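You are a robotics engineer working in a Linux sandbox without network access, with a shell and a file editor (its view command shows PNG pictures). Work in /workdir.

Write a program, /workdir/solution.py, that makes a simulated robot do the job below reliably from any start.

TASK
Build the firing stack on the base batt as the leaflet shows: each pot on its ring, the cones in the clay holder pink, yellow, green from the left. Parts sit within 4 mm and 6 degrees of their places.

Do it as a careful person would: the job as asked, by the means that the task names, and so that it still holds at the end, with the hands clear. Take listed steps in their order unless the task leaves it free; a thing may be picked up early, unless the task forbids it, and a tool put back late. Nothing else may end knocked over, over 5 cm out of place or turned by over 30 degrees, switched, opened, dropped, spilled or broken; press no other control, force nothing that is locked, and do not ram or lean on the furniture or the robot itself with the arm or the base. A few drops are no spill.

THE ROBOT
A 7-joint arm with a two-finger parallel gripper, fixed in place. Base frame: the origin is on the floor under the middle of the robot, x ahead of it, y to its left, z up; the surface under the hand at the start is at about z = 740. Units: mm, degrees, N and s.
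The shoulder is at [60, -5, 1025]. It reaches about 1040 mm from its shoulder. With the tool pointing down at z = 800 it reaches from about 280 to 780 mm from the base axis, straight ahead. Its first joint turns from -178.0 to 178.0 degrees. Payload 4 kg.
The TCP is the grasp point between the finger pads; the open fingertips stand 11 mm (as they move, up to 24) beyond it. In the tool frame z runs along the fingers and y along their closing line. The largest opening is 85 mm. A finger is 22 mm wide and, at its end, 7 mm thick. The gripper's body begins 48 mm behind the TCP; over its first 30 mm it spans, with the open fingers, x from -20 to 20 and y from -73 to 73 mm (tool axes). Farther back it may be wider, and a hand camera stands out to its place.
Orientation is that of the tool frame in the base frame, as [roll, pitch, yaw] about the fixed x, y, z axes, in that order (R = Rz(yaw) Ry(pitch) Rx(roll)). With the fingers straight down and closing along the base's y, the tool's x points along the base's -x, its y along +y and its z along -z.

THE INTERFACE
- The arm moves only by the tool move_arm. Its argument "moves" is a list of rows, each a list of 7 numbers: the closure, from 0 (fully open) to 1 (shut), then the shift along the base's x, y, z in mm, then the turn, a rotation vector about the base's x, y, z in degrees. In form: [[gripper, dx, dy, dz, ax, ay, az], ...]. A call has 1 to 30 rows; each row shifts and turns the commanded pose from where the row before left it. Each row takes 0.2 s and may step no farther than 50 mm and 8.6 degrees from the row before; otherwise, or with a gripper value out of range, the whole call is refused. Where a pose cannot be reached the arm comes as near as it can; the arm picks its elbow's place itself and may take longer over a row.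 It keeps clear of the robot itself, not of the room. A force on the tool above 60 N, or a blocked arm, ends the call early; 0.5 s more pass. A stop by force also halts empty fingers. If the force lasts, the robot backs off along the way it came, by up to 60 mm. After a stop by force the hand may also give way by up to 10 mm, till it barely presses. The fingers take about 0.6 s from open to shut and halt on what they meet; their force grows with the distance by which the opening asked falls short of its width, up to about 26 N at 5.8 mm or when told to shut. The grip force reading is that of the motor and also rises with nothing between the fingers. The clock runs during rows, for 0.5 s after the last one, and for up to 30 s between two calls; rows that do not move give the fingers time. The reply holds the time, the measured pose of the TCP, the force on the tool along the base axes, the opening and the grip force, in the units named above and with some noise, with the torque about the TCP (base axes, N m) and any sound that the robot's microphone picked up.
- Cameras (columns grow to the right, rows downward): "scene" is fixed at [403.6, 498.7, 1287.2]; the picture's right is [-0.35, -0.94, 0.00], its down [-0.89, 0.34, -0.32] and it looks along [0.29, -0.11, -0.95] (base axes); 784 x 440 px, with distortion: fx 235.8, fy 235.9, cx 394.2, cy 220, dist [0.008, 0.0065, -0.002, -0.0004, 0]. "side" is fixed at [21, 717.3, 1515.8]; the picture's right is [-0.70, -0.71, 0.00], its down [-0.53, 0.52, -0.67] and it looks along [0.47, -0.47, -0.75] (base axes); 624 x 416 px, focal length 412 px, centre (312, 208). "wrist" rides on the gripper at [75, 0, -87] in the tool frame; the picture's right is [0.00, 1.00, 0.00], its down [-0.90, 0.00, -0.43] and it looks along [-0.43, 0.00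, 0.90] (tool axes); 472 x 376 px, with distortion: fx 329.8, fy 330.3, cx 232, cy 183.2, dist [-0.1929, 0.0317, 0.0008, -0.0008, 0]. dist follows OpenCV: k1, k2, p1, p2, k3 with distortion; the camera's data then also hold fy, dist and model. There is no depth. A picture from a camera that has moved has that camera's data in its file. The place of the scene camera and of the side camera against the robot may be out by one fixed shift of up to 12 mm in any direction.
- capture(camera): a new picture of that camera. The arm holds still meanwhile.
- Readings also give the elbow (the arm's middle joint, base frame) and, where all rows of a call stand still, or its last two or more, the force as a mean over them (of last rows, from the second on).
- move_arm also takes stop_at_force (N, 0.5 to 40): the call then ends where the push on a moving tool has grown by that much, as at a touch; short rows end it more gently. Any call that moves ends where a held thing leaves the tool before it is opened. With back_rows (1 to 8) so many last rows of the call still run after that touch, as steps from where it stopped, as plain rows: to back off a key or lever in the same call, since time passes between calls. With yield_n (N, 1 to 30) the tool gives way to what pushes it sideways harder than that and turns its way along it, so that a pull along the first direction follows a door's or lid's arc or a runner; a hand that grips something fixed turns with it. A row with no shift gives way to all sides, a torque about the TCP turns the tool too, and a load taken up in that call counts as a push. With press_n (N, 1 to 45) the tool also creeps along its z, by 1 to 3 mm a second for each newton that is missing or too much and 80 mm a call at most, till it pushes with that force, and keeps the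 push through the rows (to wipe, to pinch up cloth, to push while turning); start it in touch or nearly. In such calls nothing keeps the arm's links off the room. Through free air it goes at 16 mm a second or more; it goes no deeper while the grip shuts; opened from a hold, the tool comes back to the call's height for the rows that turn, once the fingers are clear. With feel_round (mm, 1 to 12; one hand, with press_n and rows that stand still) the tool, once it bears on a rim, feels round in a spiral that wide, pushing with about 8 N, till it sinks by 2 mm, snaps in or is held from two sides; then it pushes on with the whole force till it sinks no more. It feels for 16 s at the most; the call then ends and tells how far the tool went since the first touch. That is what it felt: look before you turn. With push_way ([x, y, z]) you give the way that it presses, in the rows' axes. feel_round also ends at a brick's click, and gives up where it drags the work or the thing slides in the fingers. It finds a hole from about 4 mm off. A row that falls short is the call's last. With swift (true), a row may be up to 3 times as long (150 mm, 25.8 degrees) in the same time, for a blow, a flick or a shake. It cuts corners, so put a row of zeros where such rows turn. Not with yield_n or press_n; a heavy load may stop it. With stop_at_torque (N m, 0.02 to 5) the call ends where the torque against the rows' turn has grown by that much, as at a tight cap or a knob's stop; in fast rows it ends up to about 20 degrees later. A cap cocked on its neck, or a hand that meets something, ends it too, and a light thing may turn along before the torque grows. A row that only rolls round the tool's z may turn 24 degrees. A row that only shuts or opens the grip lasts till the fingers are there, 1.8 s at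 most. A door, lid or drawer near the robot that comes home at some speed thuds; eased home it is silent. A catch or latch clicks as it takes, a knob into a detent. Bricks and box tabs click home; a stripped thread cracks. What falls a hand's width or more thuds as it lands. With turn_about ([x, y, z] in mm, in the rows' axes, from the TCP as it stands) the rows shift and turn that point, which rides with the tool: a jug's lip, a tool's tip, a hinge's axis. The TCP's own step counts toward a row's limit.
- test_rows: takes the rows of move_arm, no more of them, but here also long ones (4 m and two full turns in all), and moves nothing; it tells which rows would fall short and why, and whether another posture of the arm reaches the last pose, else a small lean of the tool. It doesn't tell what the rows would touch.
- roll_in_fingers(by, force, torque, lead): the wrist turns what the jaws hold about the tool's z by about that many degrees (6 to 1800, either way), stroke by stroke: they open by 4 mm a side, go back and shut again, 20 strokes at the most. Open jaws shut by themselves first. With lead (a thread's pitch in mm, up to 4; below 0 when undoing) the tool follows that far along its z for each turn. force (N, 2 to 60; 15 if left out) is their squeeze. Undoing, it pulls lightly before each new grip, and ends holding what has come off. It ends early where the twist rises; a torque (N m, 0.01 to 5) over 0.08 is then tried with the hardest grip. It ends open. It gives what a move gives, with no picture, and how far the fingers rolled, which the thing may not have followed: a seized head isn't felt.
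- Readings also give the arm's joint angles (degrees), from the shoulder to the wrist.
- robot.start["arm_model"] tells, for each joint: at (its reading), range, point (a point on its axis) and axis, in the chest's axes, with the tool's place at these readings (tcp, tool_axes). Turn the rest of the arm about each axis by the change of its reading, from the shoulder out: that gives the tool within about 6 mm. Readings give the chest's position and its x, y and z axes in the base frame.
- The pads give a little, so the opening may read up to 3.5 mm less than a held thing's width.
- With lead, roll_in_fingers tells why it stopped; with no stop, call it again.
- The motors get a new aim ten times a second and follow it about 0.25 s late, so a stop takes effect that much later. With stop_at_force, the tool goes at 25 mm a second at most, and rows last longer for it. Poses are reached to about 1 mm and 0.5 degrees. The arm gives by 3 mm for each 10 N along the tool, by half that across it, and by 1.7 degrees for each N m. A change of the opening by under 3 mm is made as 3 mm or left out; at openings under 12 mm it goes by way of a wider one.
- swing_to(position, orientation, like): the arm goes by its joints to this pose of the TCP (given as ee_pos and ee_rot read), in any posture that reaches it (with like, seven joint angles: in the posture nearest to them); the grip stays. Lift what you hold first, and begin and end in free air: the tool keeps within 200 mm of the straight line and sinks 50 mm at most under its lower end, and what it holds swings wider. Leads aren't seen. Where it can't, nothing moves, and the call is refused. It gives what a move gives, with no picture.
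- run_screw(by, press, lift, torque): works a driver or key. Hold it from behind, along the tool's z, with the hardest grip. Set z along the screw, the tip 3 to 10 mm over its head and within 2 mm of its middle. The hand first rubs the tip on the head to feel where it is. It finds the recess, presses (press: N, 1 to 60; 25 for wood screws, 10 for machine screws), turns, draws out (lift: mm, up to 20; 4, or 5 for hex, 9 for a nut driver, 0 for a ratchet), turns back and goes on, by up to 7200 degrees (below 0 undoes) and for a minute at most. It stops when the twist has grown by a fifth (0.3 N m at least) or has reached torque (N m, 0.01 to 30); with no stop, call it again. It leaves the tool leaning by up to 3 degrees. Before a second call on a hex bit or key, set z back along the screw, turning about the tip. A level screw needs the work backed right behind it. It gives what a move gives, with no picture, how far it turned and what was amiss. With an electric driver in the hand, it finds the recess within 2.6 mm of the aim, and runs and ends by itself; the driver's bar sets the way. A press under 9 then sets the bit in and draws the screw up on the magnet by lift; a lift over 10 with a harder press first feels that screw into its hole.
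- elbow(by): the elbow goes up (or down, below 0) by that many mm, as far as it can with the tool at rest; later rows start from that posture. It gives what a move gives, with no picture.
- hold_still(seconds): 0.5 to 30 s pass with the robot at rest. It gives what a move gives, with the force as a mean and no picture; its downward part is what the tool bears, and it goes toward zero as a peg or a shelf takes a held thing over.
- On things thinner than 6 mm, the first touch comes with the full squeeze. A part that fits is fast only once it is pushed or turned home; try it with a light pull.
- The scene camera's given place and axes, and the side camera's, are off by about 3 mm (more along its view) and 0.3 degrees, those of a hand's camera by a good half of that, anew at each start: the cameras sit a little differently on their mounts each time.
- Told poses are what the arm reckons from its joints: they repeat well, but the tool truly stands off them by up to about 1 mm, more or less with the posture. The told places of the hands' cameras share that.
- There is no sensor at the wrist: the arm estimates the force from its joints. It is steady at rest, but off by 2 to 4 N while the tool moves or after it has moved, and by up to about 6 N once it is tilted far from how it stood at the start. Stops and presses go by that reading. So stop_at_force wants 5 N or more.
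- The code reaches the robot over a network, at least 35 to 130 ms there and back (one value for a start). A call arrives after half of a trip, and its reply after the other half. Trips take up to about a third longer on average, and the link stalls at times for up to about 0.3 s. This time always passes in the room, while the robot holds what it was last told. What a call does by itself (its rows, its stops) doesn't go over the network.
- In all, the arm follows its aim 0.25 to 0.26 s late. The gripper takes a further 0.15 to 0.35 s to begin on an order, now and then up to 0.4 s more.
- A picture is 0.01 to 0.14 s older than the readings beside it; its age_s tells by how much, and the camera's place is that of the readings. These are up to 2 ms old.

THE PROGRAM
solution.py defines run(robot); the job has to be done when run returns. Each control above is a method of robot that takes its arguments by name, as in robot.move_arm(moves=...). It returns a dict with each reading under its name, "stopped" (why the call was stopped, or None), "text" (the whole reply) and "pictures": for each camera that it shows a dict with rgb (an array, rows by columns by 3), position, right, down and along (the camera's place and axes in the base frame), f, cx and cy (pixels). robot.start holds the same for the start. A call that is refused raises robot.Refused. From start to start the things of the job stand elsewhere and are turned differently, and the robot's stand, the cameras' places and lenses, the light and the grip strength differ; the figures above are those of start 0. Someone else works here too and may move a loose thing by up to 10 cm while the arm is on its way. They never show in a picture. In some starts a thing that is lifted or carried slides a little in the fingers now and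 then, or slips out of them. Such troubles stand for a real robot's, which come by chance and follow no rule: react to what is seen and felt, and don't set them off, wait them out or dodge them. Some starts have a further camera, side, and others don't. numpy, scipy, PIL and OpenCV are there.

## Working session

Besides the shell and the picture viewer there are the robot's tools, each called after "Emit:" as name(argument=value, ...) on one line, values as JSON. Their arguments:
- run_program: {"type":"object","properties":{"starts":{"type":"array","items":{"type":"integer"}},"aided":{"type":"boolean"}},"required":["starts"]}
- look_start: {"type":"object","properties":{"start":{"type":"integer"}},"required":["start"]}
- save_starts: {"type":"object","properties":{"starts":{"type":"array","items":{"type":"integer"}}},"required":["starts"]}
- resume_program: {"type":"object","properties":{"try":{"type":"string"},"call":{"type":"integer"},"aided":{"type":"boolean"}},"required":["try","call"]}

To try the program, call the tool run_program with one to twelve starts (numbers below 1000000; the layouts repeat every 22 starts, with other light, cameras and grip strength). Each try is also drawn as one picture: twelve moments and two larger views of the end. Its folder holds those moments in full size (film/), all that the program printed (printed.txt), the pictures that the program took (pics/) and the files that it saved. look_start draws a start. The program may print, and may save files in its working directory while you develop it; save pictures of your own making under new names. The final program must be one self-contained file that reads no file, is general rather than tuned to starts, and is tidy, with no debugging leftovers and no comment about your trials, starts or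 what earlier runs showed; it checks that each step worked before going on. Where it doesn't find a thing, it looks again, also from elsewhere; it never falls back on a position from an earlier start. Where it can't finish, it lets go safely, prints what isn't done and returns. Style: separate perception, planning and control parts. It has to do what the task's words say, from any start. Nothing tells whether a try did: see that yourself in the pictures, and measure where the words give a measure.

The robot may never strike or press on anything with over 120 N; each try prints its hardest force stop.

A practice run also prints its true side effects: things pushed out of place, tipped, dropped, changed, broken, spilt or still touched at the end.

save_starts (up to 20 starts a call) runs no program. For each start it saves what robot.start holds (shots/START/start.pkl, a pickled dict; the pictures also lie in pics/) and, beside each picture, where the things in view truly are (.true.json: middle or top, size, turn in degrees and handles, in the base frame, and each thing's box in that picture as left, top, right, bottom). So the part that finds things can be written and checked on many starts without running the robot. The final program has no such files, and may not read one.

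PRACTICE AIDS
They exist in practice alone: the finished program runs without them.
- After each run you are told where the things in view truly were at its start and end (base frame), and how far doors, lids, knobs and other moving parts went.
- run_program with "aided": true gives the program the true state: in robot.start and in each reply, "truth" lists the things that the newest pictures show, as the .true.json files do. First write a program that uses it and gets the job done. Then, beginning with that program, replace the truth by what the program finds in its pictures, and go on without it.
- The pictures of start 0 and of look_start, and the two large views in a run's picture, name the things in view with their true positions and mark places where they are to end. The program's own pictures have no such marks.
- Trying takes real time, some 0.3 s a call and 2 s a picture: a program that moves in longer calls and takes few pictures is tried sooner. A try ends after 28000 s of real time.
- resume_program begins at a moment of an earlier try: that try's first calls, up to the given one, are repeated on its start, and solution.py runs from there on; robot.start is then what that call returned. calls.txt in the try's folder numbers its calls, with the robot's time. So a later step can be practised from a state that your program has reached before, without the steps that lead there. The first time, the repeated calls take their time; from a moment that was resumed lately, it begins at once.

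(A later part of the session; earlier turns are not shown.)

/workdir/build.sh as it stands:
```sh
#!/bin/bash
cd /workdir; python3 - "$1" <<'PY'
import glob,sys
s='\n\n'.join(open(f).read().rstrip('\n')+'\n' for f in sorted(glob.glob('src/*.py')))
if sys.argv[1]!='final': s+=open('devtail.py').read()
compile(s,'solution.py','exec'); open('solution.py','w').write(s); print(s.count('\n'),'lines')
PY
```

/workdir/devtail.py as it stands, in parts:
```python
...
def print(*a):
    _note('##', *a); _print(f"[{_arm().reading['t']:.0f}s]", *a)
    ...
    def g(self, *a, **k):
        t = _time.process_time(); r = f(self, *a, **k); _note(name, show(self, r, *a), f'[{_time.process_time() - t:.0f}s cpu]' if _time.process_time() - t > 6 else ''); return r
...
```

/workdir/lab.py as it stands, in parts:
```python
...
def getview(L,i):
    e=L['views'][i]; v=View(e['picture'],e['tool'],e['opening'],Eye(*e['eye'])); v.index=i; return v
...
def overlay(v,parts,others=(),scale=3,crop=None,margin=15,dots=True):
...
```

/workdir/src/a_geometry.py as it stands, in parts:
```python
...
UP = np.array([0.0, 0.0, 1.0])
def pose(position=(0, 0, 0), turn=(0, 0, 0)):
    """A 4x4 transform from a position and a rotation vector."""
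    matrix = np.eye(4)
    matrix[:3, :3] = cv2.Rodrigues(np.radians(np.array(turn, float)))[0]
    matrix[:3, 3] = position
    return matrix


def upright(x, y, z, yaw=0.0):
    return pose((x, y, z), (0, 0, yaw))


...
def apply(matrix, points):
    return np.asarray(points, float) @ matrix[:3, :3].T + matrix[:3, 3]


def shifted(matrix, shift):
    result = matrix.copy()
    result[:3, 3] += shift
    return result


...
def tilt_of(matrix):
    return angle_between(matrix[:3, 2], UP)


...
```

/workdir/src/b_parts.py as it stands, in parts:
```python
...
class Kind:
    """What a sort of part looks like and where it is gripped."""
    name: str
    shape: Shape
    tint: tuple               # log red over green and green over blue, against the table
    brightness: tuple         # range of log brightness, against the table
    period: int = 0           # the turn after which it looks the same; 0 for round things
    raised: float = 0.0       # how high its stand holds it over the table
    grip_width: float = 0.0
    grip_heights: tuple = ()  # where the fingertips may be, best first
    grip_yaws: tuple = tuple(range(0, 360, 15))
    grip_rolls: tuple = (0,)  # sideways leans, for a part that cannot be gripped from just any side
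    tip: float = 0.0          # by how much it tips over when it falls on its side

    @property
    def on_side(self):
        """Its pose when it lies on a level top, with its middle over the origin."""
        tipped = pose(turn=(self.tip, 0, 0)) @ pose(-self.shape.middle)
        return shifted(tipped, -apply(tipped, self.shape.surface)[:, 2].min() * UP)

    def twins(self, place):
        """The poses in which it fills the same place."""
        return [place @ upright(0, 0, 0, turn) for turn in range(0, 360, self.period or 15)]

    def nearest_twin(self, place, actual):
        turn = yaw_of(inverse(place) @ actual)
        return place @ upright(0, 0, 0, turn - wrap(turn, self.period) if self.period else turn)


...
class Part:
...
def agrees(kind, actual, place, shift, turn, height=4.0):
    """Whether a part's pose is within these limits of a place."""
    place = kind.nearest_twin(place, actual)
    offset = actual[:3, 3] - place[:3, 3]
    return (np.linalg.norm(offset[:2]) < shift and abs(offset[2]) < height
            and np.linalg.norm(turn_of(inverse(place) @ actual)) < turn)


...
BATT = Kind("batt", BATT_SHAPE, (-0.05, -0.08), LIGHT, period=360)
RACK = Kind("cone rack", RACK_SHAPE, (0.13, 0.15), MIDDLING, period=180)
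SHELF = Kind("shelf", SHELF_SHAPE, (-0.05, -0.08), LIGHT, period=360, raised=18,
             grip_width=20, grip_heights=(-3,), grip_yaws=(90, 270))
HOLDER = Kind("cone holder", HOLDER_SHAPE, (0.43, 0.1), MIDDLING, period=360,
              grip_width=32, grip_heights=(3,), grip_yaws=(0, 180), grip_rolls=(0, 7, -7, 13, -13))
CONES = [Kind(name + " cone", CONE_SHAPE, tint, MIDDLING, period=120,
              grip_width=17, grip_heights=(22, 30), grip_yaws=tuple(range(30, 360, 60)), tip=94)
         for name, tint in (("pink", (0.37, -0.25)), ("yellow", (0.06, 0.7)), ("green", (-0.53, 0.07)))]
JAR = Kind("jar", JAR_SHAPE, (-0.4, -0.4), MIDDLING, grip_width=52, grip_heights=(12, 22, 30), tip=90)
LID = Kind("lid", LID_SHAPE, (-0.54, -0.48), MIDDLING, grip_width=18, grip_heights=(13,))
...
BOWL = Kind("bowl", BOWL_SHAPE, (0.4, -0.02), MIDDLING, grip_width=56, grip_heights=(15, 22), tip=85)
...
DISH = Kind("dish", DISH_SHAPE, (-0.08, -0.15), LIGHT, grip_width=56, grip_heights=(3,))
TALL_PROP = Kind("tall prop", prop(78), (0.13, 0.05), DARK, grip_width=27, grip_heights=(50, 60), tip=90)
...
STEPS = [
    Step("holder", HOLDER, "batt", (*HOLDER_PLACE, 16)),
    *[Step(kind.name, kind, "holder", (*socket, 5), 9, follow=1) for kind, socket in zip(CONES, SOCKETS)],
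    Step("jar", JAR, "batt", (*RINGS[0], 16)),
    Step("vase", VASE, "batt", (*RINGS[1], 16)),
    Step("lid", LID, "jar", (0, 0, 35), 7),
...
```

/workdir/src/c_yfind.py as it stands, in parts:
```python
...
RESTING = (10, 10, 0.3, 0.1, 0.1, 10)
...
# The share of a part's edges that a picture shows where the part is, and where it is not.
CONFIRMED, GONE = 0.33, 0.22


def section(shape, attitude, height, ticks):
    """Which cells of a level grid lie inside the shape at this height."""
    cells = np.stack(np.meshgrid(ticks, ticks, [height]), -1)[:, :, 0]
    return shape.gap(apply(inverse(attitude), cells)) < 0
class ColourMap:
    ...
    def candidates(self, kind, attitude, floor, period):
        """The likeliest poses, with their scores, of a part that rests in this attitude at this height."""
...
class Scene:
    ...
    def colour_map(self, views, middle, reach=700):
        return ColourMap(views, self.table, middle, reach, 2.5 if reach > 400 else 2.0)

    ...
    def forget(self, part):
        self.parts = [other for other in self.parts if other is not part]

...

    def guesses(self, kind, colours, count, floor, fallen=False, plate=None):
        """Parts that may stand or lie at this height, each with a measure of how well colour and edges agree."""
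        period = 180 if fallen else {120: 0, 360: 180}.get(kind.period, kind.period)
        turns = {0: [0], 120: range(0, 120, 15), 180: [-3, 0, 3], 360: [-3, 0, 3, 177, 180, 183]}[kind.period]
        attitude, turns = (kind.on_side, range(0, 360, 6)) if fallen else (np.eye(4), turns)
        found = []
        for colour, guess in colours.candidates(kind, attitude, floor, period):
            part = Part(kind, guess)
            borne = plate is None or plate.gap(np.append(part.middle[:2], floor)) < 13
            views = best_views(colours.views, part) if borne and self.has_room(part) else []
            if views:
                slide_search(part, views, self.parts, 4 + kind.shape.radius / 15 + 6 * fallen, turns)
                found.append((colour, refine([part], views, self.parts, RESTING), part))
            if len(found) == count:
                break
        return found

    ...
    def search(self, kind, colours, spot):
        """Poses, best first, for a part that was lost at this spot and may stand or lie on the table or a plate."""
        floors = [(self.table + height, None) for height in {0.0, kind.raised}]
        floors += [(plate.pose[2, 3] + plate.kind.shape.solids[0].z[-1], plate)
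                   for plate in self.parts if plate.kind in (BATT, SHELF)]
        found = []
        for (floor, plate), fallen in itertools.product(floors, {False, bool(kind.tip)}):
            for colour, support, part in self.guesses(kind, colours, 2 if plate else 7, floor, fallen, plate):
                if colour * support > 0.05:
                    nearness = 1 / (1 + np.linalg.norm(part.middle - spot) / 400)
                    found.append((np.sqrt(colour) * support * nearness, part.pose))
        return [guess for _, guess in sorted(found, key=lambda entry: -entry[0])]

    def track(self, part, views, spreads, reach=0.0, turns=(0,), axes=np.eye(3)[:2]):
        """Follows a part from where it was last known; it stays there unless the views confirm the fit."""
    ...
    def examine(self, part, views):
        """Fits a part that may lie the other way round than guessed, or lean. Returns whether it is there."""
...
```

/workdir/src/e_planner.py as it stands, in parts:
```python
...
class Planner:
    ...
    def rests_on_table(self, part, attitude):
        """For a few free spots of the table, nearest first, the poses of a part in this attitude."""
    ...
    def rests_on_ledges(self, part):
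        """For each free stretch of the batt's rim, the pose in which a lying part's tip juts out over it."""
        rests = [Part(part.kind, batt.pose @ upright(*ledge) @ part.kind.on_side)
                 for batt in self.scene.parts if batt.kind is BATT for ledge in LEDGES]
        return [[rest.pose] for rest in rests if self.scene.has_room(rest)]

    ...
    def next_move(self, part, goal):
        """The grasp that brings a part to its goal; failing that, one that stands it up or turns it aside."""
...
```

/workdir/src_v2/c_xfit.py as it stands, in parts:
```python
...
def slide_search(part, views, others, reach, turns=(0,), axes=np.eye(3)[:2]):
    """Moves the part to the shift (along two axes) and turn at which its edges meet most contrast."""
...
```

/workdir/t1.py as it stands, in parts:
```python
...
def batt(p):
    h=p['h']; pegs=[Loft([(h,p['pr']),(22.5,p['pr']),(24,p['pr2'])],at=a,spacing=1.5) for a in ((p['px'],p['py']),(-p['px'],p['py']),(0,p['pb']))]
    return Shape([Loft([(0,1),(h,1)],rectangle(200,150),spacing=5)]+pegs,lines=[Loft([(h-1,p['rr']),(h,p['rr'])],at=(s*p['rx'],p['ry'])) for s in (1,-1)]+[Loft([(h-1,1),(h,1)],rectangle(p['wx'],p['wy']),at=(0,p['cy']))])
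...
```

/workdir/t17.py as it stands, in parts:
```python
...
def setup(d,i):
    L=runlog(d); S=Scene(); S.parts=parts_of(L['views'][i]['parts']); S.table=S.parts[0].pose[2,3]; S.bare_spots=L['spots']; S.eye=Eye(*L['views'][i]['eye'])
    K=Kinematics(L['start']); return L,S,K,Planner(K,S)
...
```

```bash
cd /workdir; cat src/g_builder.py; cat devtail.py
```

```text
# ======================================================================================
# Control: looking round
# ======================================================================================

SWEEP_RADII, SWEEP_HEIGHT, SWEEP_STEP = (540.0, 600.0, 470.0), 350.0, 22.0
REACH = 900.0  # from the shoulder


class Setback(Exception):
    """A try at a step failed; the step may be tried again."""


class Scout:
    """Moves the hand about, and keeps the scene up to date with its camera."""

    def __init__(self, robot):
        self.arm = Arm(robot)
        self.kinematics = Kinematics(robot.start)
        self.scene = Scene()
        self.planner = Planner(self.kinematics, self.scene)
        self.sweep_radii = itertools.cycle(SWEEP_RADII)
        self.middle = None

    def travel(self, tool, opening, load=None):
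        """Goes to a pose over whatever stands in between. Returns whether the arm got there."""
        arm = self.arm
        for _ in range(2):
            if arm.bent_back:
                self.unbend()
            legs = self.planner.route(arm.aim, tool, arm.spin, max(opening, arm.width), load)
            if opening > max(arm.opening, arm.width) + 3:
                arm.follow(legs.pop(0))
            arm.opening = opening
            if arm.follow(*legs):
                return True
            if arm.reading["stopped"]:
                break
        return False

    def unbend(self):
        """Brings the arm back to its usual posture, high over the table."""
        arm, height = self.arm, self.scene.table + 380
        arm.follow([shifted(arm.aim, (height - arm.aim[2, 3]) * UP)])
        azimuth = self.kinematics.polar(arm.tool)[0]
        arm.swing_to(self.kinematics.from_polar(azimuth, 500, height, 180), like=(azimuth, 20, 0, 70, 0, 90, 0))

    def look(self):
        return View(self.arm.picture(), self.arm.tool, self.arm.width, self.scene.eye)

    def look_at(self, target, distance, spins, tilt=0.0):
        """Views of a place from several sides."""
        views = []
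        for spin in sorted(spins, reverse=self.arm.spin > 180):
            self.travel(self.planner.viewpoint(target, distance, spin, tilt), FULL_OPENING)
            views.append(self.look())
        return views

    def sweep(self):
        """Views of the whole table: the hand swings along it, there and back, looking ahead."""
        from_polar, table, radius = self.kinematics.from_polar, self.scene.table, next(self.sweep_radii)
        azimuth = home = self.kinematics.polar(self.arm.tool if self.middle is None else tool_pose(self.middle, 0))[0]
        way, views = (1 if self.arm.spin < 180 else -1), []
        for turns in range(3):
            while turns < 2 or (home - azimuth) * way > SWEEP_STEP / 2:
                self.travel(from_polar(azimuth, radius, table + SWEEP_HEIGHT, 180 - 90 * way), FULL_OPENING)
                views.append(self.look())
                if self.middle is None:
                    self.scene.learn_table(views)
                ahead = np.array([from_polar(azimuth + way * angle, far, table, 0)[:3, 3]
                                  for angle in (14, 18, 22, 26) for far in range(400, 800, 25)])
                following = azimuth + way * SWEEP_STEP
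                if views[-1].table_share(ahead) < 0.25 or abs(following - home) > 135 or abs(following) > 160:
                    break
                azimuth = following
            way = -way
        return views

    def find_batt(self):
        """Returns the batt and the views of the table in which it was found."""
        scene = self.scene
        for _ in SWEEP_RADII:
            views = self.sweep()
            scene.discover([SHELF, SHELF, BATT], scene.colour_map(views, np.mean([v.tool[:3, 3] for v in views], 0)))
            scene.parts = [part for part in scene.parts if part.kind is BATT]
            for batt in scene.parts:
                close = self.look_at(batt.middle, 240, (85, 180, 275))
                if scene.track(batt, close, LEVEL, 5) > CONFIRMED:
                    calibrate(batt, close + best_views(views, batt), scene.eye)
                    return batt, views + close
            scene.parts = []
        raise Setback("the batt was not found")

    def survey(self):
        """Finds the batt, on which the camera is calibrated, and all other parts. Returns the batt."""
        scene = self.scene
        batt, views = self.find_batt()
        scene.table, self.middle = batt.pose[2, 3], batt.middle
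        colours = scene.colour_map(views, self.middle)
        scene.bare_spots = colours.bare_spots(45)
        scene.discover(scene.lacking(), colours)
        if scene.lacking():
            scene.discover(scene.lacking(), scene.colour_map(self.sweep(), self.middle))
        return batt

    def verify(self, part, guess):
        """Takes a close look at a pose that a lost part may have. Returns whether it is there."""
        scene, part.pose = self.scene, guess
        scene.parts.append(part)
        if scene.examine(part, self.look_at(part.middle, 190 + part.kind.shape.bound, (120, 240))):
            return True
        scene.forget(part)
        return False

    def find_again(self, part, goal=None):
        """Looks for a part round where it was last known, then over the whole table. Returns whether it was found."""
        scene, last = self.scene, part.pose
        scene.forget(part)
        if goal is not None and agrees(part.kind, last, goal, 10, 20, height=50) and self.verify(part, goal):
            return True
        spot = np.append(last[:2, 3], scene.table)
        for survey in (lambda: scene.colour_map(self.look_at(spot, 370, (110, 180, 250)), spot, 280),
                       lambda: scene.colour_map(self.sweep(), self.middle)):
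            guesses = [guess for guess in scene.search(part.kind, survey(), spot) if self.kinematics.polar(guess)[1] < REACH]
            if any(self.verify(part, guess) for guess in guesses[:3]):
                return True
        part.pose = last
        return False


# ======================================================================================
# Control: handling one part
# ======================================================================================

TOUCH = 6.0  # N
NUDGES = [(0, 0), (0, 0), (0.9, 0), (-0.9, 0), (0, 0.9), (0, -0.9)]


class Handler:
    """Takes parts and sets them down, and knows what the fingers hold."""

    def __init__(self, scout):
        self.scout, self.arm, self.scene, self.planner = scout, scout.arm, scout.scene, scout.planner
        self.load, self.grip, self.taken_from = None, None, None

    def approach(self, part, goal, plan, neighbours):
        """Brings the open hand before the part, where it has just been seen. Returns `plan`'s grasp, if any."""
        scout, scene = self.scout, self.scene
        for _ in range(5):
            if part not in scene.parts and not scout.find_again(part, goal):
                raise Setback(f"the {part.kind.name} was not found")
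            grasp, expected = plan(part, goal), part.pose
            if grasp is None:
                return None
            if not scout.travel(backed(expected @ grasp.grip, APPROACH), grasp.opening):
                self.planner.failed.append(expected @ grasp.grip)
                continue
            view = scout.look()
            turns = range(-50, 61, 10) if part.kind in CONES and not part.fallen else (-3, 0, 3)
            if scene.track(part, [view], RESTING, 7, turns) < CONFIRMED or not scene.has_colour(part, [view]):
                self.planner.failed.append(expected @ grasp.grip)
                scene.forget(part)
                continue
            gone = [other for other in neighbours if other in scene.parts and scene.is_gone(other, view)]
            for other in gone:
                scout.find_again(other)
            if not gone and agrees(part.kind, part.pose, expected, 4, 6):
                return grasp
        raise Setback(f"the {part.kind.name} does not stay in place")

    def take(self, part, grasp):
        """Reaches for the part, looks whether it is still there, grips it and lifts it."""
        arm, scene, expected = self.arm, self.scene, part.pose
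        tool = expected @ grasp.grip
        if not arm.follow([backed(tool, APPROACH - 15)], [tool], step=8, stop_at_force=TOUCH + 2):
            self.planner.failed.append(tool)
            if np.linalg.norm(arm.tool[:3, 3] - tool[:3, 3]) > 2:
                self.let_go(grasp.opening)
                raise Setback(f"the hand met something on its way to the {part.kind.name}")
        view = self.scout.look()
        in_view = traces_of(part, [view], scene.parts)
        if in_view and scene.track(part, [view], RESTING, 4) < GONE or not agrees(part.kind, part.pose, expected, 4, 12):
            self.let_go(grasp.opening)
            raise Setback(f"the {part.kind.name} has moved")
        arm.set_opening(0)
        if abs(arm.width - grasp.width + 1) > (8 if part.fallen else 4.5):
            self.planner.failed.append(tool)
            self.let_go(grasp.opening)
            raise Setback(f"the fingers missed the {part.kind.name}")
        scene.track(part, [self.scout.look()], GRIPPED, 3)
        self.load, self.grip, self.taken_from = part, inverse(part.pose) @ arm.tool, part.pose
        arm.follow([shifted(arm.aim, LIFT * UP)], step=14)
        self.check_load()

    def check_load(self):
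        """Moves the load's model along with the hand, and notices if the fingers are empty."""
        part = self.load
        part.pose = self.arm.tool @ inverse(self.grip)
        if self.arm.lost_hold:
            self.scene.forget(part)
            self.let_go(0)
            raise Setback(f"the {part.kind.name} slipped out of the fingers")

    def let_go(self, opening):
        arm, self.load = self.arm, None
        arm.set_opening(opening)
        arm.follow([backed(arm.aim, APPROACH)], step=20)

    def carry(self, place, height):
        """Brings the load this high over a place."""
        arrived = self.scout.travel(shifted(place, height * UP) @ self.grip, 0, self.load)
        self.check_load()
        if not arrived:
            self.planner.failed.append(place @ self.grip)
            raise Setback(f"the arm did not get the {self.load.kind.name} to its place")

    def sight(self):
        """Measures how the load sits in the fingers. Returns the view."""
        self.check_load()
        view, load = self.scout.look(), self.load
        support, held = self.scene.track(load, [view], IN_HAND), load.pose
        if support < 0.5:
            slid = self.scene.track(load, [view], SLID, 14, range(-24, 25, 6), view.tool[:3, [2, 0]].T)
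            if slid < support + 0.08:
                load.pose = held
        self.grip = inverse(load.pose) @ view.tool
        return view

    def tool_over(self, place, height):
        """The tool's pose that holds the load this high over a place."""
        return shifted(self.load.kind.nearest_twin(place, self.load.pose), height * UP) @ self.grip

    def seat(self, locate, entry):
        """Lowers the load on the place that `locate` finds in a view. Returns whether it went home."""
        arm, place = self.arm, locate(self.sight())
        for nudge in NUDGES:
            for _ in range(3):
                arm.follow([self.tool_over(place, entry + 4)], step=10)
                place = locate(self.sight())
                if np.linalg.norm((self.tool_over(place, entry + 4) - arm.tool)[:3, 3]) < 1.5:
                    break
            over, under = (shifted(self.tool_over(place, height), (*nudge, 0)) for height in (entry + 2, -6))
            arm.follow([over], [under], step=2, stop_at_force=TOUCH)
            place = locate(self.sight())
            if agrees(self.load.kind, self.load.pose, place, 2.2, 4, height=max(entry / 2, 3)):
                return True
            arm.follow([shifted(arm.aim, 5 * UP)])
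        return False

    def release(self):
        """Lets go of the load and backs off. Returns a view of it."""
        self.let_go(self.arm.width + RELEASE_PLAY)
        return self.scout.look()

    def set_aside(self, place):
        """Sets the load down where nothing has to fit."""
        arm, part = self.arm, self.load
        self.carry(place, LIFT)
        self.sight()
        arm.follow([self.tool_over(place, 16)], step=10)
        arm.follow([self.tool_over(place, -12)], step=2, stop_at_force=TOUCH)
        self.check_load()
        self.scene.track(part, [self.release()], SET_DOWN, 4)

    def put_back(self):
        """Frees the hand: the load goes back where it came from, or else down where it is."""
        try:
            if self.load:
                self.set_aside(self.taken_from)
        except Setback:
            if self.load:
                drop = self.load.surface[:, 2].min() - self.scene.table + 10
                self.arm.follow([shifted(self.arm.aim, -drop * UP)], step=4, stop_at_force=TOUCH)
                self.scene.forget(self.load)
                self.release()


# ======================================================================================
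# Control: building the stack
# ======================================================================================

TRIES_PER_STEP = 7


class Builder:
    """Works through the leaflet's steps, and goes back to any part that does not sit right."""

    def __init__(self, robot):
        self.scout = Scout(robot)
        self.handler, self.scene = Handler(self.scout), self.scout.scene
        self.parts = {}   # the part that each step uses, by the step's name
        self.done = set()
        self.tries = collections.Counter()

    @property
    def open_steps(self):
        return [step for step in STEPS if step.name not in self.done]

    @property
    def stack(self):
        return [self.parts["batt"]] + [self.parts[step.name] for step in STEPS if step.name in self.done]

    def part_for(self, step):
        if step.name not in self.parts:
            spare = [part for part in self.scene.parts if part.kind is step.kind and part not in self.parts.values()]
            self.parts[step.name] = spare[0] if spare else Part(step.kind, self.parts["batt"].pose)
        return self.parts[step.name]

    def place_of(self, step):
        """Where a step's part belongs: between its place on the batt and that on its own base."""
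        batt, base = self.parts["batt"].pose, self.parts[step.base]
        on_batt = batt @ pose(step.on_batt)
        on_base = base.kind.nearest_twin(base.pose, batt) @ pose(step.place)
        return between(on_batt, on_base, step.follow)

    def locate(self, step, view):
        """The step's place, after the stack has been measured in this view."""
        if not self.scene.track_together(self.stack, [view]):
            raise Setback("the stack is not where it was")
        base = self.parts[step.base]
        if base.kind is not BATT and self.scene.plain_views(base, [view]) or step.follow == 1:
            self.scene.track(base, [view], SETTLED, 2)
        return self.place_of(step)

    def sits_right(self, step, slack=0.0):
        """Whether a step's part is well inside the tolerance; the margin narrows with each try."""
        shift = min(2.1 + 0.4 * self.tries[step] + slack, 3.5)
        turn = 8 if step.kind in CONES else 4.5  # a cone's turn is hard to see, and is set by its socket
        return agrees(step.kind, self.parts[step.name].pose, self.place_of(step), shift, turn, height=3.5)

    def resting_on(self, step):
        return [later for later in STEPS if later.base == step.name and later.name in self.done]

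    def loose_parts(self, apart_from):
        return [part for part in self.scene.parts if part is not apart_from and part not in self.stack]

    def put_aside(self, part, goal):
        """Stands a part on the bare table, from where it can later go to its goal."""
        grasp = self.handler.approach(part, goal, self.scout.planner.clearing_move, self.loose_parts(part))
        if not grasp:
            raise Setback(f"the {part.kind.name} is in the way")
        self.done -= {name for name in self.done if self.parts[name] is part}
        self.handler.take(part, grasp)
        self.handler.set_aside(grasp.goal)

    def make_room(self, part):
        """Puts aside the loose part that stands nearest to one that the hand cannot get at."""
        goals = {step.kind: self.parts["batt"].pose @ pose(step.on_batt) for step in STEPS if step.kind is not SHELF}
        gaps = {other: other.gap(part.surface).min() for other in self.loose_parts(part) if other.kind in goals}
        if min(gaps.values(), default=np.inf) < 70:
            nearest = min(gaps, key=gaps.get)
            self.put_aside(nearest, goals[nearest.kind])

    def build(self, step):
        """Brings a step's part to its place, by way of the bare table where one grasp cannot do it."""
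        handler, part = self.handler, self.part_for(step)
        for later in self.resting_on(step):
            self.put_aside(self.parts[later.name], self.place_of(later))
        for _ in range(4):
            grasp = handler.approach(part, self.place_of(step), self.scout.planner.next_move, self.loose_parts(part))
            if not grasp:
                self.make_room(part)
                self.scene.forget(part)
                raise Setback(f"no grasp suits the {part.kind.name}")
            if self.sits_right(step, slack=-0.5):
                return
            handler.take(part, grasp)
            if not grasp.stopover:
                break
            handler.set_aside(grasp.goal)
        else:
            raise Setback(f"the {part.kind.name} does not come to lie within reach")
        handler.carry(grasp.goal, step.entry + LIFT)
        if not handler.seat(functools.partial(self.locate, step), step.entry):
            self.scout.planner.failed.append(grasp.goal @ grasp.grip)
            raise Setback(f"the {step.name} does not go home")
        view = handler.release()
        self.locate(step, view)
        if self.scene.track(part, [view], SET_DOWN, 3) < CONFIRMED or not self.sits_right(step):
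            raise Setback(f"the {step.name} does not sit right")

    def find_stack(self):
        """Finds the batt anew, and moves the models of all that stands on it along."""
        batt, *carried = self.stack
        before = batt.pose
        self.scene.parts = [part for part in self.scene.parts if part not in carried]
        if not self.scout.find_again(batt):
            self.scene.parts.append(batt)
        for part in carried:
            part.pose = batt.pose @ inverse(before) @ part.pose
        self.scene.parts += carried

    def is_amiss(self, step, views):
        """Whether the views show that a finished step's part is out of place or gone."""
        part = self.parts[step.name]
        plain = self.scene.plain_views(part, views)
        support = self.scene.track(part, plain, SET_DOWN, 3) if plain else 1.0
        return not self.sits_right(step, slack=0.7) or support < GONE and not self.resting_on(step)

    def inspect(self):
        """Measures the stack from both sides, and reopens the steps of uncovered parts that are amiss."""
        for _ in range(2):
            heights = [part.middle[2] for part in self.stack]
            middle = np.append(self.parts["batt"].middle[:2], (min(heights) + max(heights)) / 2)
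            views = self.scout.look_at(middle, 290, (105, 255), tilt=20)
            if self.scene.track_together(self.stack, views):
                break
            self.find_stack()
        for part in self.stack:
            self.scene.track(part, views, SETTLED)
        finished = [step for step in STEPS if step.name in self.done]
        for step in reversed(finished):
            if (step.kind is not SHELF or step is finished[-1]) and self.is_amiss(step, views):
                print(f"{step.name}: out of place")
                self.done.remove(step.name)
            if step.kind is SHELF:
                break

    def run(self):
        self.parts["batt"] = self.scout.survey()
        while self.open_steps and self.tries[self.open_steps[0]] < TRIES_PER_STEP:
            step = self.open_steps[0]
            self.tries[step] += 1
            try:
                self.build(step)
                self.done.add(step.name)
                if SHELF in [following.kind for following in [step] + self.open_steps[:1]]:
                    self.inspect()
            except Setback as setback:
                print(f"{step.name}: {setback}")
                self.handler.put_back()
                self.inspect()


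def run(robot):
    builder = Builder(robot)
    try:
        builder.run()
    except Setback as setback:
        print(setback)
    missing = ", ".join(step.name for step in builder.open_steps)
    print(f"Not done: {missing}." if missing else "The stack is built.")


# ---------------- development logging (not part of the final program)
import pickle as _pk, sys as _sys, traceback as _tb, time as _time
_LOG = dict(views=[], tracks=[], moves=[], notes=[]); _B = []
_print = print
def _arm(): return _B[0].scout.arm
def _note(*a):
    _LOG['notes'].append(f"{_arm().reading['t']:6.1f} v{len(_LOG['views'])-1:<3d} " + ' '.join(map(str, a)))
def print(*a):
    _note('##', *a); _print(f"[{_arm().reading['t']:.0f}s]", *a)
def _f(a, n=1): return '(' + ' '.join(f'{x:.{n}f}' for x in np.ravel(a)) + ')'
_vi = View.__init__
def _vinit(self, picture, tool, opening, eye):
    _vi(self, picture, tool, opening, eye); self.index = len(_LOG['views'])
    _LOG['views'].append(dict(picture=picture, tool=tool, opening=opening, eye=(eye.mount, eye.zoom, eye.table_warmth), truth=_arm().reading.get('truth'), by=_sys._getframe(2).f_code.co_name,
                              parts=[(p.kind.name, p.pose) for p in _B[0].scene.parts], t=_arm().reading['t']))
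View.__init__ = _vinit
_tr = Scene.track
def _track(self, part, views, spreads, *a, **k):
    p0 = part.pose; s = _tr(self, part, views, spreads, *a, **k); D = part.pose @ inverse(p0); by = _sys._getframe(1).f_code.co_name
    _LOG['tracks'].append(dict(view=views[0].index, kind=part.kind.name, before=p0, after=part.pose, support=s, by=by, spreads=spreads))
    if by not in ('inspect', 'is_gone') or by == 'is_gone' and s < CONFIRMED:
        _note('  track', by, part.kind.name, 'ok' if s > CONFIRMED else 'LOST', f's{s:.2f} d', _f(part.pose[:3, 3] - p0[:3, 3]), _f(turn_of(D)))
    return s
Scene.track = _track
_rf = refine
def refine(group, *a, **k):
    s = _rf(group, *a, **k); _LOG['last'] = s; return s
_tt = Scene.track_together
def _ttrack(self, group, views):
    p0 = group[0].pose; _LOG['last'] = -1; ok = _tt(self, group, views); p = group[0].pose
    _note('  stack', 'ok' if ok else 'LOST', f"s{_LOG['last']:.2f} d", _f(p[:3, 3] - p0[:3, 3]), _f(turn_of(p @ inverse(p0)))); return ok
Scene.track_together = _ttrack
_sd = Arm.send
def _send(self, poses, **o):
    ok = _sd(self, poses, **o); r = self.reading
    _LOG['moves'].append(dict(target=poses[-1], tool=self.tool, ok=ok, reading={k: v for k, v in r.items() if k not in ('pictures', 'truth')}, options=o, n=len(poses)))
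    heard = [l for l in r['text'].split('\n') if 'sound' in l or 'heard' in l]
    if not ok or heard: _note('  move', 'ok' if ok else 'STOP', str(r['stopped'])[:48], 'left', _f(poses[-1][:3, 3] - self.tool[:3, 3]), 'F', _f(r['ft_force']), 'w', r['width'], heard or '', *(('q', _f(r['joint angles'], 0)) if not r['stopped'] else ()))
    return ok
Arm.send = _send
def _wrap(cls, name, show):
    f = getattr(cls, name)
    def g(self, *a, **k):
        t = _time.process_time(); r = f(self, *a, **k); _note(name, show(self, r, *a), f'[{_time.process_time() - t:.0f}s cpu]' if _time.process_time() - t > 6 else ''); return r
    setattr(cls, name, g)
def _err(b, step):
    p = b.parts[step.name].pose; e = inverse(step.kind.nearest_twin(b.place_of(step), p)) @ p; return step.name + ' ' + _f(e[:3, 3]) + _f(turn_of(e))
_wrap(Scout, 'survey', lambda b, r: f"{len(b.scene.parts)} table {b.scene.table:.1f} zoom {b.scene.eye.zoom:.4f} lacking {[k.name for k in b.scene.lacking()]} spots {len(b.scene.bare_spots)}")
_wrap(Handler, 'take', lambda b, r, part, g: f"{part.kind.name} w {b.arm.width} cost {g.cost:.1f} lean {180 - tilt_of(g.grip):.0f} polar {_f(b.scout.kinematics.polar(b.arm.tool)[:4], 0)} q {_f(b.arm.reading['joint angles'], 0)}" + ' STOPOVER' * g.stopover)
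_wrap(Handler, 'seat', lambda b, r, *a: f"{r}")
_wrap(Handler, 'set_aside', lambda b, r, p: f"{_f(p[:3, 3], 0)} tilt {tilt_of(p):.0f}")
_wrap(Builder, 'is_amiss', lambda b, r, step, v: f"{r} {_err(b, step)}")
_wrap(Builder, 'build', lambda b, r, step: f"{_err(b, step)}")
_wrap(Builder, 'inspect', lambda b, r: f"open {len(b.open_steps)}")
_wrap(Scout, 'find_again', lambda b, r, part, *a: f"{r} {part.kind.name} {_f(part.pose[:3, 3])} tilt {tilt_of(part.pose):.0f}")
_wrap(Scene, 'search', lambda b, r, kind, c, spot: f"{kind.name} {[(_f(p[:3, 3], 0), round(tilt_of(p))) for p in r[:3]]}")
_wrap(Planner, 'stopover', lambda b, r, part, att, on: f"{part.kind.name} {r and (round(r.cost, 1), _f(r.goal[:3, 3], 0))}")
_wrap(Scout, 'unbend', lambda b, r: _f(b.arm.reading['joint angles'], 0))
_wrap(Builder, 'put_aside', lambda b, r, part, g: part.kind.name)
_bi = Builder.__init__
def _binit(self, robot): _bi(self, robot); _B[:] = [self]
Builder.__init__ = _binit
_run = run
def run(robot):
    try:
        _run(robot)
    except Exception:
        _print(_tb.format_exc()[-900:]); _note(_tb.format_exc()); raise
    finally:
        _LOG['start'] = {k: v for k, v in robot.start.items() if k != 'pictures'}; _LOG['placed'] = {n: p.pose for n, p in _B[0].parts.items()}; _LOG['spots'] = _B[0].scene.bare_spots
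        _pk.dump(_LOG, open('log.pkl', 'wb')); open('notes.txt', 'w').write('\n'.join(_LOG['notes']) + '\n')
```

```bash
cd /workdir; cp -r src src_v3; cat t17.py; echo ------; cat faults2.py; echo ------; cat ev.py; echo -----; cat ev4.sh; grep -n "on_side\|\.tip\b\|tip=" src/*.py; grep -n -i "bowl" runs/024_start30/notes.txt | tail -12
```

```text
from lab import *
def setup(d,i):
    L=runlog(d); S=Scene(); S.parts=parts_of(L['views'][i]['parts']); S.table=S.parts[0].pose[2,3]; S.bare_spots=L['spots']; S.eye=Eye(*L['views'][i]['eye'])
    K=Kinematics(L['start']); return L,S,K,Planner(K,S)
def why(P,part,place,grip,opening,rise):
    tool=place@grip; st=[P.arm.strain(at) for at in (tool, shifted(tool, rise * UP), backed(tool, APPROACH))]
    hand=apply(tool,hand_points(opening)); way=np.vstack([hand - tool[:3, 2] * back for back in (0, 12, 30, APPROACH)])
    return f"strain {np.round(st,1)} post {np.round(P.arm.posture(tool))} spin {P.arm.polar(tool)[3]:.0f} low {hand[:,2].min()-P.scene.table:.1f} room {P.clearance(way,(part,)):.1f} self {part.kind.shape.gap(apply(inverse(place), way)).min():.1f}"
if __name__=='__main__':
    L,S,K,P=setup('017_start23',20)
    h=Part(HOLDER,upright(179,-708,740,-169)); S.parts=[p for p in S.parts if p.kind is not HOLDER]+[h]
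    print([(p.kind.name,p.pose[:2,3].round(),round(yaw_of(p.pose))) for p in S.parts if np.linalg.norm(p.middle-h.middle)<170])
    for style,g in grips_on(h,S.table): print(round(style,1),why(P,h,h.pose,g,43,LIFT))
    ims=[u8(getview(L,i)) for i in (24,25)]
    cv2.imwrite('v/a.png',np.hstack(ims)[...,::-1])
------

# ---------------- development only: deliberate hard drops
_DROP = {k: 1 for k in ('jar', 'vase', 'tall prop', 'cup', 'bowl', 'short prop')}
_tk = Handler.take
def _take(self, part, grasp):
    _tk(self, part, grasp)
    if _DROP.get(part.kind.name) and not grasp.stopover:
        _DROP[part.kind.name] -= 1; arm = self.arm; K = self.scout.kinematics
        rng = np.random.default_rng(int(abs(arm.tool[0, 3]) * 10)); spots = self.planner.rests_on_table(part, np.eye(4))
        for _ in range(6000):
            spot = spots[rng.integers(len(spots))][0][:3, 3]
            T = upright(*spot + 55 * UP, rng.uniform(0, 360)) @ pose(turn=(62, 0, 0)) @ upright(0, 0, 0, rng.uniform(0, 360)) @ pose(-part.kind.shape.middle) @ self.grip
            if abs(T[2, 1]) > .15 or T[2, 2] > -.3: continue
            H = apply(T, hand_points(70))
            if max(K.strain(T), K.strain(shifted(T, 70 * UP))) < .5 and abs(T[2, 1]) < .15 and H[:, 2].min() > 750 and self.planner.clearance(H, (part,)) > 12: break
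        else: return
        self.scout.travel(T, 0, part); self.check_load()
        _note('DROP', part.kind.name)
        arm.set_opening(arm.width + 12); arm.follow([shifted(arm.aim, 70 * UP)]); arm.set_opening(0)
        self.check_load()
Handler.take = _take
------
from lab import *
NAMES={'tall kiln prop':[(*p,63) for p in PEGS],'short kiln prop':[(*p,135) for p in PEGS],'slotted shelf':[(0,0,98),(0,0,156)],'cone holder':[(*HOLDER_PLACE,23)],'salt jar':[(*RINGS[0],37)],'salt jar lid':[(*RINGS[0],64)],'bud vase':[(*RINGS[1],49)],'firing cone':[(x,y+HOLDER_PLACE[1],50) for x,y in SOCKETS]}
def errors(truth):
    b=[t for t in truth if t['name']=='base batt'][0]; B=upright(*b['centre'][:2],740,b['yaw']); out={}
    for t in truth:
        if t['name'] in NAMES:
            c=np.array(t['centre'],float)
            if t['name']=='firing cone': c=c-2.75*heading(t['yaw']+90)
            p=apply(inverse(B),c); E=p-np.array(NAMES[t['name']]); i=np.linalg.norm(E,axis=1).argmin()
            yaw=wrap(t['yaw']-b['yaw'],120 if 'cone'==t['name'][-4:] else 360) if t['name'] in('slotted shelf','cone holder','firing cone') else 0
            out[t['name'].split()[0][:5]+t['name'].split()[-1][:4]+str(i)]=np.array([*E[i],yaw,t['tilt']])
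    return out
if __name__=='__main__':
    A={}
    for d in sorted(sum([glob.glob(f'runs/{a}*') for a in sys.argv[1:] if a!='-m'],[])):
        L=runlog(d[5:]); tr=[v['truth'] for v in L['views'] if v['truth']]
        if not tr: continue
        e=errors(tr[-1]); w=sorted(e,key=lambda k:-np.linalg.norm(e[k][:3]))[:3]
        print(d[5:],len(e),' '.join(f'{k}{np.round(e[k][:3],1)}' for k in w),'yaw',max(abs(v[3]) for v in e.values()),'tilt',max(v[4] for v in e.values()))
        for k in e:
            if np.linalg.norm(e[k][:3])<6: A.setdefault(k,[]).append(e[k])
    if '-m' in sys.argv:
        for k in sorted(A): print(k,np.mean(A[k],0)[:4],np.std(A[k],0)[:2])
-----
#!/bin/bash
for d in /workdir/runs/$1_*; do echo == $d; grep "##\|DROP\|search\|find_again\|stopover\|set_aside (\|STOPOVER\|stack LOST\|seat False" $d/notes.txt | cut -c1-${2:-150}; done
src/b_parts.py:28:    def on_side(self):
src/b_parts.py:30:        tipped = pose(turn=(self.tip, 0, 0)) @ pose(-self.shape.middle)
src/b_parts.py:111:              grip_width=17, grip_heights=(22, 30), grip_yaws=tuple(range(30, 360, 60)), tip=94)
src/b_parts.py:113:JAR = Kind("jar", JAR_SHAPE, (-0.4, -0.4), MIDDLING, grip_width=52, grip_heights=(12, 22, 30), tip=90)
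src/b_parts.py:115:VASE = Kind("vase", VASE_SHAPE, (-0.42, 0.02), MIDDLING, grip_width=50, grip_heights=(22, 30), tip=90)
src/b_parts.py:116:BOWL = Kind("bowl", BOWL_SHAPE, (0.4, -0.02), MIDDLING, grip_width=56, grip_heights=(15, 22), tip=85)
src/b_parts.py:117:CUP = Kind("cup", CUP_SHAPE, (0.06, 0.42), MIDDLING, grip_width=46, grip_heights=(12, 20, 28), tip=87)
src/b_parts.py:119:TALL_PROP = Kind("tall prop", prop(78), (0.13, 0.05), DARK, grip_width=27, grip_heights=(50, 60), tip=90)
src/b_parts.py:120:SHORT_PROP = Kind("short prop", prop(50), (-0.09, -0.17), DARK, grip_width=27, grip_heights=(24, 34), tip=90)
src/c_yfind.py:132:        attitude, turns = (kind.on_side, range(0, 360, 6)) if fallen else (np.eye(4), turns)
src/c_yfind.py:161:        for (floor, plate), fallen in itertools.product(floors, {False, bool(kind.tip)}):
src/e_planner.py:166:        rests = [Part(part.kind, batt.pose @ upright(*ledge) @ part.kind.on_side)
src/e_planner.py:191:        places = self.rests_on_ledges(part) if part.kind in CONES else self.rests_on_table(part, part.kind.on_side)
609:1645.1 v382   track examine bowl LOST s0.26 d (0.0 0.0 0.0) (0.0 0.0 -0.0)
610:1645.1 v382   track examine bowl LOST s0.21 d (0.0 0.0 0.0) (-0.0 -0.0 -0.0)
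611:1645.1 v382   track examine bowl LOST s0.14 d (0.0 0.0 0.0) (-0.0 -0.0 -0.0)
612:1650.9 v384   track examine bowl LOST s0.23 d (0.0 0.0 0.0) (0.0 -0.0 -0.0)
613:1650.9 v384   track examine bowl LOST s0.23 d (0.0 0.0 0.0) (0.0 -0.0 -0.0)
614:1650.9 v384   track examine bowl LOST s0.16 d (0.0 0.0 0.0) (-0.0 0.0 -0.0)
615:1650.9 v384   track examine bowl LOST s0.08 d (0.0 0.0 0.0) (-0.0 0.0 -0.0)
616:1656.8 v386   track examine bowl LOST s0.18 d (0.0 0.0 0.0) (-0.0 0.0 -0.0)
617:1656.8 v386   track examine bowl LOST s0.20 d (0.0 0.0 0.0) (-0.0 0.0 -0.0)
618:1656.8 v386 find_again False bowl (381.0 -413.4 764.7) tilt 85 [24s cpu]
619:1656.8 v386 ## bowl: the bowl was not found
626:1665.0 v388 ## Not done: bowl, left short prop, right short prop, back short prop, top shelf.
```

```bash
cd /workdir; python3 - <<'PY'
import re
def sub(f,a,b,n=1):
    s=open(f).read(); assert s.count(a)>=1,(f,a); open(f,'w').write(s.replace(a,b) if n==0 else s.replace(a,b,n))
f='src/b_parts.py'
sub(f,'''    tip: float = 0.0          # by how much it tips over when it falls on its side

    @property
    def on_side(self):
        """Its pose when it lies on a level top, with its middle over the origin."""
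        tipped = pose(turn=(self.tip, 0, 0)) @ pose(-self.shape.middle)
        return shifted(tipped, -apply(tipped, self.shape.surface)[:, 2].min() * UP)
''','''    tips: tuple = ()          # the tilts in which it can lie once it has fallen over

    def resting(self, tilt):
        """Its pose when it rests on a level top with this tilt, with its middle over the origin."""
        tipped = pose(turn=(tilt, 0, 0)) @ pose(-self.shape.middle)
        return shifted(tipped, -apply(tipped, self.shape.surface)[:, 2].min() * UP)
''')
sub(f,'tip=94','tips=(94,)'); sub(f,'(15, 22), tip=85','(15, 22), tips=(55, 85)'); sub(f,'tip=87','tips=(87,)'); sub(f,'tip=90','tips=(90,)',0)
f='src/c_yfind.py'
sub(f,'''    def guesses(self, kind, colours, count, floor, fallen=False, plate=None):
        """Parts that may stand or lie at this height, each with a measure of how well colour and edges agree."""
        period = 180 if fallen else {120: 0, 360: 180}.get(kind.period, kind.period)
        turns = {0: [0], 120: range(0, 120, 15), 180: [-3, 0, 3], 360: [-3, 0, 3, 177, 180, 183]}[kind.period]
        attitude, turns = (kind.on_side, range(0, 360, 6)) if fallen else (np.eye(4), turns)
        found = []
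        for colour, guess in colours.candidates(kind, attitude, floor, period):
''','''    def guesses(self, kind, colours, count, floor, tilt=0, plate=None):
        """Parts that may rest at this height and tilt, each with measures of how well colour and edges agree."""
        period, turns = SEARCH_TURNS["fallen" if tilt else kind.period]
        reach, found = 4 + kind.shape.radius / 15 + (6 if tilt else 0), []
        for colour, guess in colours.candidates(kind, kind.resting(tilt), floor, period):
''')
sub(f,"slide_search(part, views, self.parts, 4 + kind.shape.radius / 15 + 6 * fallen, turns)","slide_search(part, views, self.parts, reach, turns)")
sub(f,'''CONFIRMED, GONE = 0.33, 0.22
''','''CONFIRMED, GONE = 0.33, 0.22

# By a part's symmetry: the turn after which its patch of colour repeats, and the turns that its edges then decide.
SEARCH_TURNS = {0: (0, [0]), 120: (0, range(0, 120, 15)), 180: (180, [-3, 0, 3]),
                360: (180, [-3, 0, 3, 177, 180, 183]), "fallen": (180, range(0, 360, 6))}
''')
sub(f,'''(floor, plate), fallen in itertools.product(floors, {False, bool(kind.tip)}):''','''(floor, plate), tilt in itertools.product(floors, (0, *kind.tips)):''')
sub(f,'floor, fallen, plate):','floor, tilt, plate):')
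f='src/e_planner.py'
sub(f,'''        rests = [Part(part.kind, batt.pose @ upright(*ledge) @ part.kind.on_side)''','''        rests = [Part(part.kind, batt.pose @ upright(*ledge) @ part.kind.resting(part.kind.tips[0]))''')
sub(f,'''        places = self.rests_on_ledges(part) if part.kind in CONES else self.rests_on_table(part, part.kind.on_side)
''','''        lying = part.kind.resting(tilt_of(part.pose))
        places = self.rests_on_ledges(part) if part.kind in CONES else self.rests_on_table(part, lying)
''')
PY
./build.sh; cat lab.py | head -40; sed -n 596,608p runs/024_start30/notes.txt | cut -c1-200; python3 - <<'PY'
import sys; sys.path.insert(0,'/workdir')
from lab import *
for k in (JAR,SHELF,HOLDER,DISH,CONES[0],LID,BATT,RACK,TALL_PROP): print(k.name, np.abs(k.resting(0)-np.eye(4)).max())
PY
```

```text
1821 lines
import glob,pickle,time,sys
from sheet import sheet
for f in sorted(glob.glob('/workdir/src/*.py')): exec(compile(open(f).read(),f,'exec'))
np.set_printoptions(suppress=True,precision=2,linewidth=200)
SURVEYS={int(d.split('start')[1]):d for d in glob.glob('/workdir/runs/007_*')+glob.glob('/workdir/runs/009_*')}
def eepose(r): return pose(r['ee_pos'],Rotation.from_euler('xyz',r['ee_rot'],degrees=True).as_rotvec(degrees=True))
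def load(s,mount=None):
    D=pickle.load(open(SURVEYS[s]+'/log.pkl','rb')); mount=mount or Eye(CAMERA_MOUNT)
    V=[(t,View(p,eepose(r),r['width'],mount)) for t,p,r in D['log']]
    S=Scene(); S.eye=mount; S.learn_table([v for t,v in V[:2]])
    return [v for t,v in V if t[0]=='survey'],[v for t,v in V if t[0]=='batt'],D['truth'],D['start']
def u8(v): return np.clip(v.rgb,0,255).astype(np.uint8)
from scipy.spatial import cKDTree
def kinds(): return {k.name:k for k in LOOSE_THINGS+[BATT]}
def runlog(d):
    L=pickle.load(open(f'/workdir/runs/{d}/log.pkl','rb')); return L
def getview(L,i):
    e=L['views'][i]; v=View(e['picture'],e['tool'],e['opening'],Eye(*e['eye'])); v.index=i; return v
def parts_of(lst): K=kinds(); return [Part(K[n],p) for n,p in lst]
def overlay(v,parts,others=(),scale=3,crop=None,margin=15,dots=True):
    trs=[Trace(v,p,[o for o in others if o is not p]) for p in parts]; trs=[t.match(2) for t in trs if len(t)>0]
    if crop is None and trs:
        px=np.vstack([t.pixels for t in trs]); lo=np.maximum(px.min(0)-margin,0).astype(int); hi=np.minimum(px.max(0)+margin,PICTURE_SIZE).astype(int)
    elif crop is None or crop=='all': lo,hi=np.zeros(2,int),np.array(PICTURE_SIZE)
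    else: lo,hi=np.array(crop[:2]),np.array(crop[2:])
    im=cv2.resize(u8(v)[lo[1]:hi[1],lo[0]:hi[0]],None,fx=scale,fy=scale,interpolation=cv2.INTER_CUBIC)
    for t in trs if dots else []:
        for p,w,q in zip(t.pixels,t.weights,t.targets):
            c=((p-lo+.5)*scale-.5)*16; cv2.circle(im,(int(c[0]),int(c[1])),int(max(12,scale*7)),(0,255,0) if w>.3 and np.linalg.norm(p-q)<.8 else (255,0,255),-1,cv2.LINE_AA,4)
    return im
def shapefit(make,items,P,reaches=(4,3,2,2,1.5),pose_sig=None):
    """make(dict)->Shape; items: list of (view,group,pose,others); each group gets x,y(,z) offsets"""
    groups=sorted({g for v,g,T,o in items}); P=dict(P)
    for g in groups:
        for a,s in zip('xyz',pose_sig or (3,3,.4)): P[f'_{a}{g}']=(0,s)
    names=list(P); x0=np.array([P[k][0] for k in names],float); sig=np.array([P[k][1] for k in names],float); x=x0.copy()
    def place(x):
        d=dict(zip(names,x)); sh=make(d); return sh,[shifted(T,[d['_'+a+str(g)] for a in 'xyz']) for v,g,T,o in items]
    key=lambda S:np.c_[S[:,:3],S[:,3:6]*5,S[:,6:12]*2]
    def alls(sh,eye): return np.vstack([sh.fixed]+[l.limbs(eye) for l in sh.solids])
1578.7 v364   track examine bowl LOST s0.31 d (0.0 0.0 0.0) (0.0 0.0 -0.0)
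1578.7 v364   track examine bowl LOST s0.20 d (0.0 0.0 0.0) (-0.0 -0.0 -0.0)
1578.7 v364   track examine bowl LOST s0.13 d (0.0 0.0 0.0) (-0.0 -0.0 -0.0)
1584.6 v366   track examine bowl LOST s0.32 d (0.0 0.0 0.0) (-0.0 -0.0 -0.0)
1584.6 v366   track examine bowl LOST s0.26 d (0.0 0.0 0.0) (-0.0 -0.0 -0.0)
1584.6 v366   track examine bowl LOST s0.14 d (0.0 0.0 0.0) (0.0 -0.0 -0.0)
1584.6 v366   track examine bowl LOST s0.08 d (0.0 0.0 0.0) (0.0 -0.0 -0.0)
1590.7 v368   track examine bowl LOST s0.20 d (0.0 0.0 0.0) (0.0 0.0 0.0)
1590.7 v368   track examine bowl LOST s0.21 d (0.0 0.0 0.0) (0.0 0.0 0.0)
1590.7 v368   track examine bowl LOST s0.18 d (0.0 0.0 0.0) (-0.0 -0.0 0.0)
1590.7 v368   track examine bowl LOST s0.03 d (0.0 0.0 0.0) (-0.0 -0.0 0.0)
1626.7 v380 search bowl [('(374 -412 765)', 85), ('(331 -402 765)', 85), ('(360 -403 740)', 0)] [12s cpu]
1645.1 v382   track examine bowl LOST s0.30 d (0.0 0.0 0.0) (0.0 0.0 -0.0)
jar 0.0
shelf 0.0
cone holder 0.0
dish 0.0
pink cone 0.0
lid 0.0
batt 0.0
cone rack 0.0
tall prop 0.0
```

```bash
cd /workdir; cat > t29.py <<'PY'
from t17 import *
L,S,K,P=setup('024_start30',381)
S.parts=[p for p in S.parts if p.kind is not BOWL]
print([(i,L['views'][i]['by']) for i in range(358,387)])
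idx=[i for i in range(369,381)]
V=[getview(L,i) for i in idx]
for v in V: v.eye=S.eye
spot=np.array([374,-412,740.])
t=time.time(); g=S.search(BOWL,S.colour_map(V,S.parts[0].middle),spot); print(time.time()-t)
print([(p[:3,3].round(),round(tilt_of(p))) for p in g[:5]])
C=[getview(L,i) for i in (381,382)]
for guess in g[:3]:
    part=Part(BOWL,guess); S.parts.append(part)
    ok=S.examine(part,C); print(ok,part.pose[:3,3],tilt_of(part.pose),S.track(part,C,RESTING))
    if ok:
        cv2.imwrite('v/a.png',np.hstack([cv2.resize(overlay(v,[part],S.parts,4,margin=30),(500,500)) for v in C])[...,::-1])
        batt=S.parts[0]; goal=batt.pose@pose(STEPS[13].on_batt); print(STEPS[13].name)
        m=P.next_move(part,goal); print(m and (m.cost,m.stopover,m.goal[:3,3],tilt_of(m.goal),180-tilt_of(part.pose@m.grip),180-tilt_of(m.goal@m.grip)))
        break
    S.forget(part)
PY
python3 t29.py
```

```text
[(358, 'look_at'), (359, 'approach'), (360, 'look_at'), (361, 'look_at'), (362, 'look_at'), (363, 'look_at'), (364, 'look_at'), (365, 'look_at'), (366, 'look_at'), (367, 'look_at'), (368, 'look_at'), (369, 'sweep'), (370, 'sweep'), (371, 'sweep'), (372, 'sweep'), (373, 'sweep'), (374, 'sweep'), (375, 'sweep'), (376, 'sweep'), (377, 'sweep'), (378, 'sweep'), (379, 'sweep'), (380, 'sweep'), (381, 'look_at'), (382, 'look_at'), (383, 'look_at'), (384, 'look_at'), (385, 'look_at'), (386, 'look_at')]
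24.17071771621704
[(array([ 375., -412.,  752.]), 55), (array([ 375., -412.,  752.]), 55), (array([ 375., -412.,  752.]), 55), (array([ 373., -413.,  764.]), 85), (array([ 331., -403.,  764.]), 85)]
True [ 375.77 -412.14  754.22] 56.13929361059774 0.736303616377236
bowl
(np.float64(3.9334277726214726), True, array([ 378.99, -416.95,  739.11]), np.float64(0.0), np.float64(11.141028628651725), np.float64(45.0))
```

```bash
cd /workdir; python3 - <<'PY'
def sub(f,a,b,n=1):
    s=open(f).read(); assert s.count(a)>=1,(f,a); open(f,'w').write(s.replace(a,b) if n==0 else s.replace(a,b,n))
f='src/c_yfind.py'
sub(f,'''        return [guess for _, guess in sorted(found, key=lambda entry: -entry[0])]
''','''        distinct = []
        for _, guess in sorted(found, key=lambda entry: -entry[0]):
            if not any(agrees(kind, guess, other, 6, 12) for other in distinct):
                distinct.append(guess)
        return distinct
''')
PY
./build.sh; python3 t29.py | tail -4
```

```text
1825 lines
[(array([ 375., -412.,  752.]), 55), (array([ 373., -413.,  764.]), 85), (array([ 331., -403.,  764.]), 85), (array([ 371., -419.,  752.]), 55), (array([ 360., -404.,  739.]), 0)]
True [ 375.77 -412.14  754.22] 56.13929361059774 0.736303616377236
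bowl
(np.float64(3.9334277726214726), True, array([ 378.99, -416.95,  739.11]), np.float64(0.0), np.float64(11.141028628651725), np.float64(45.0))
```

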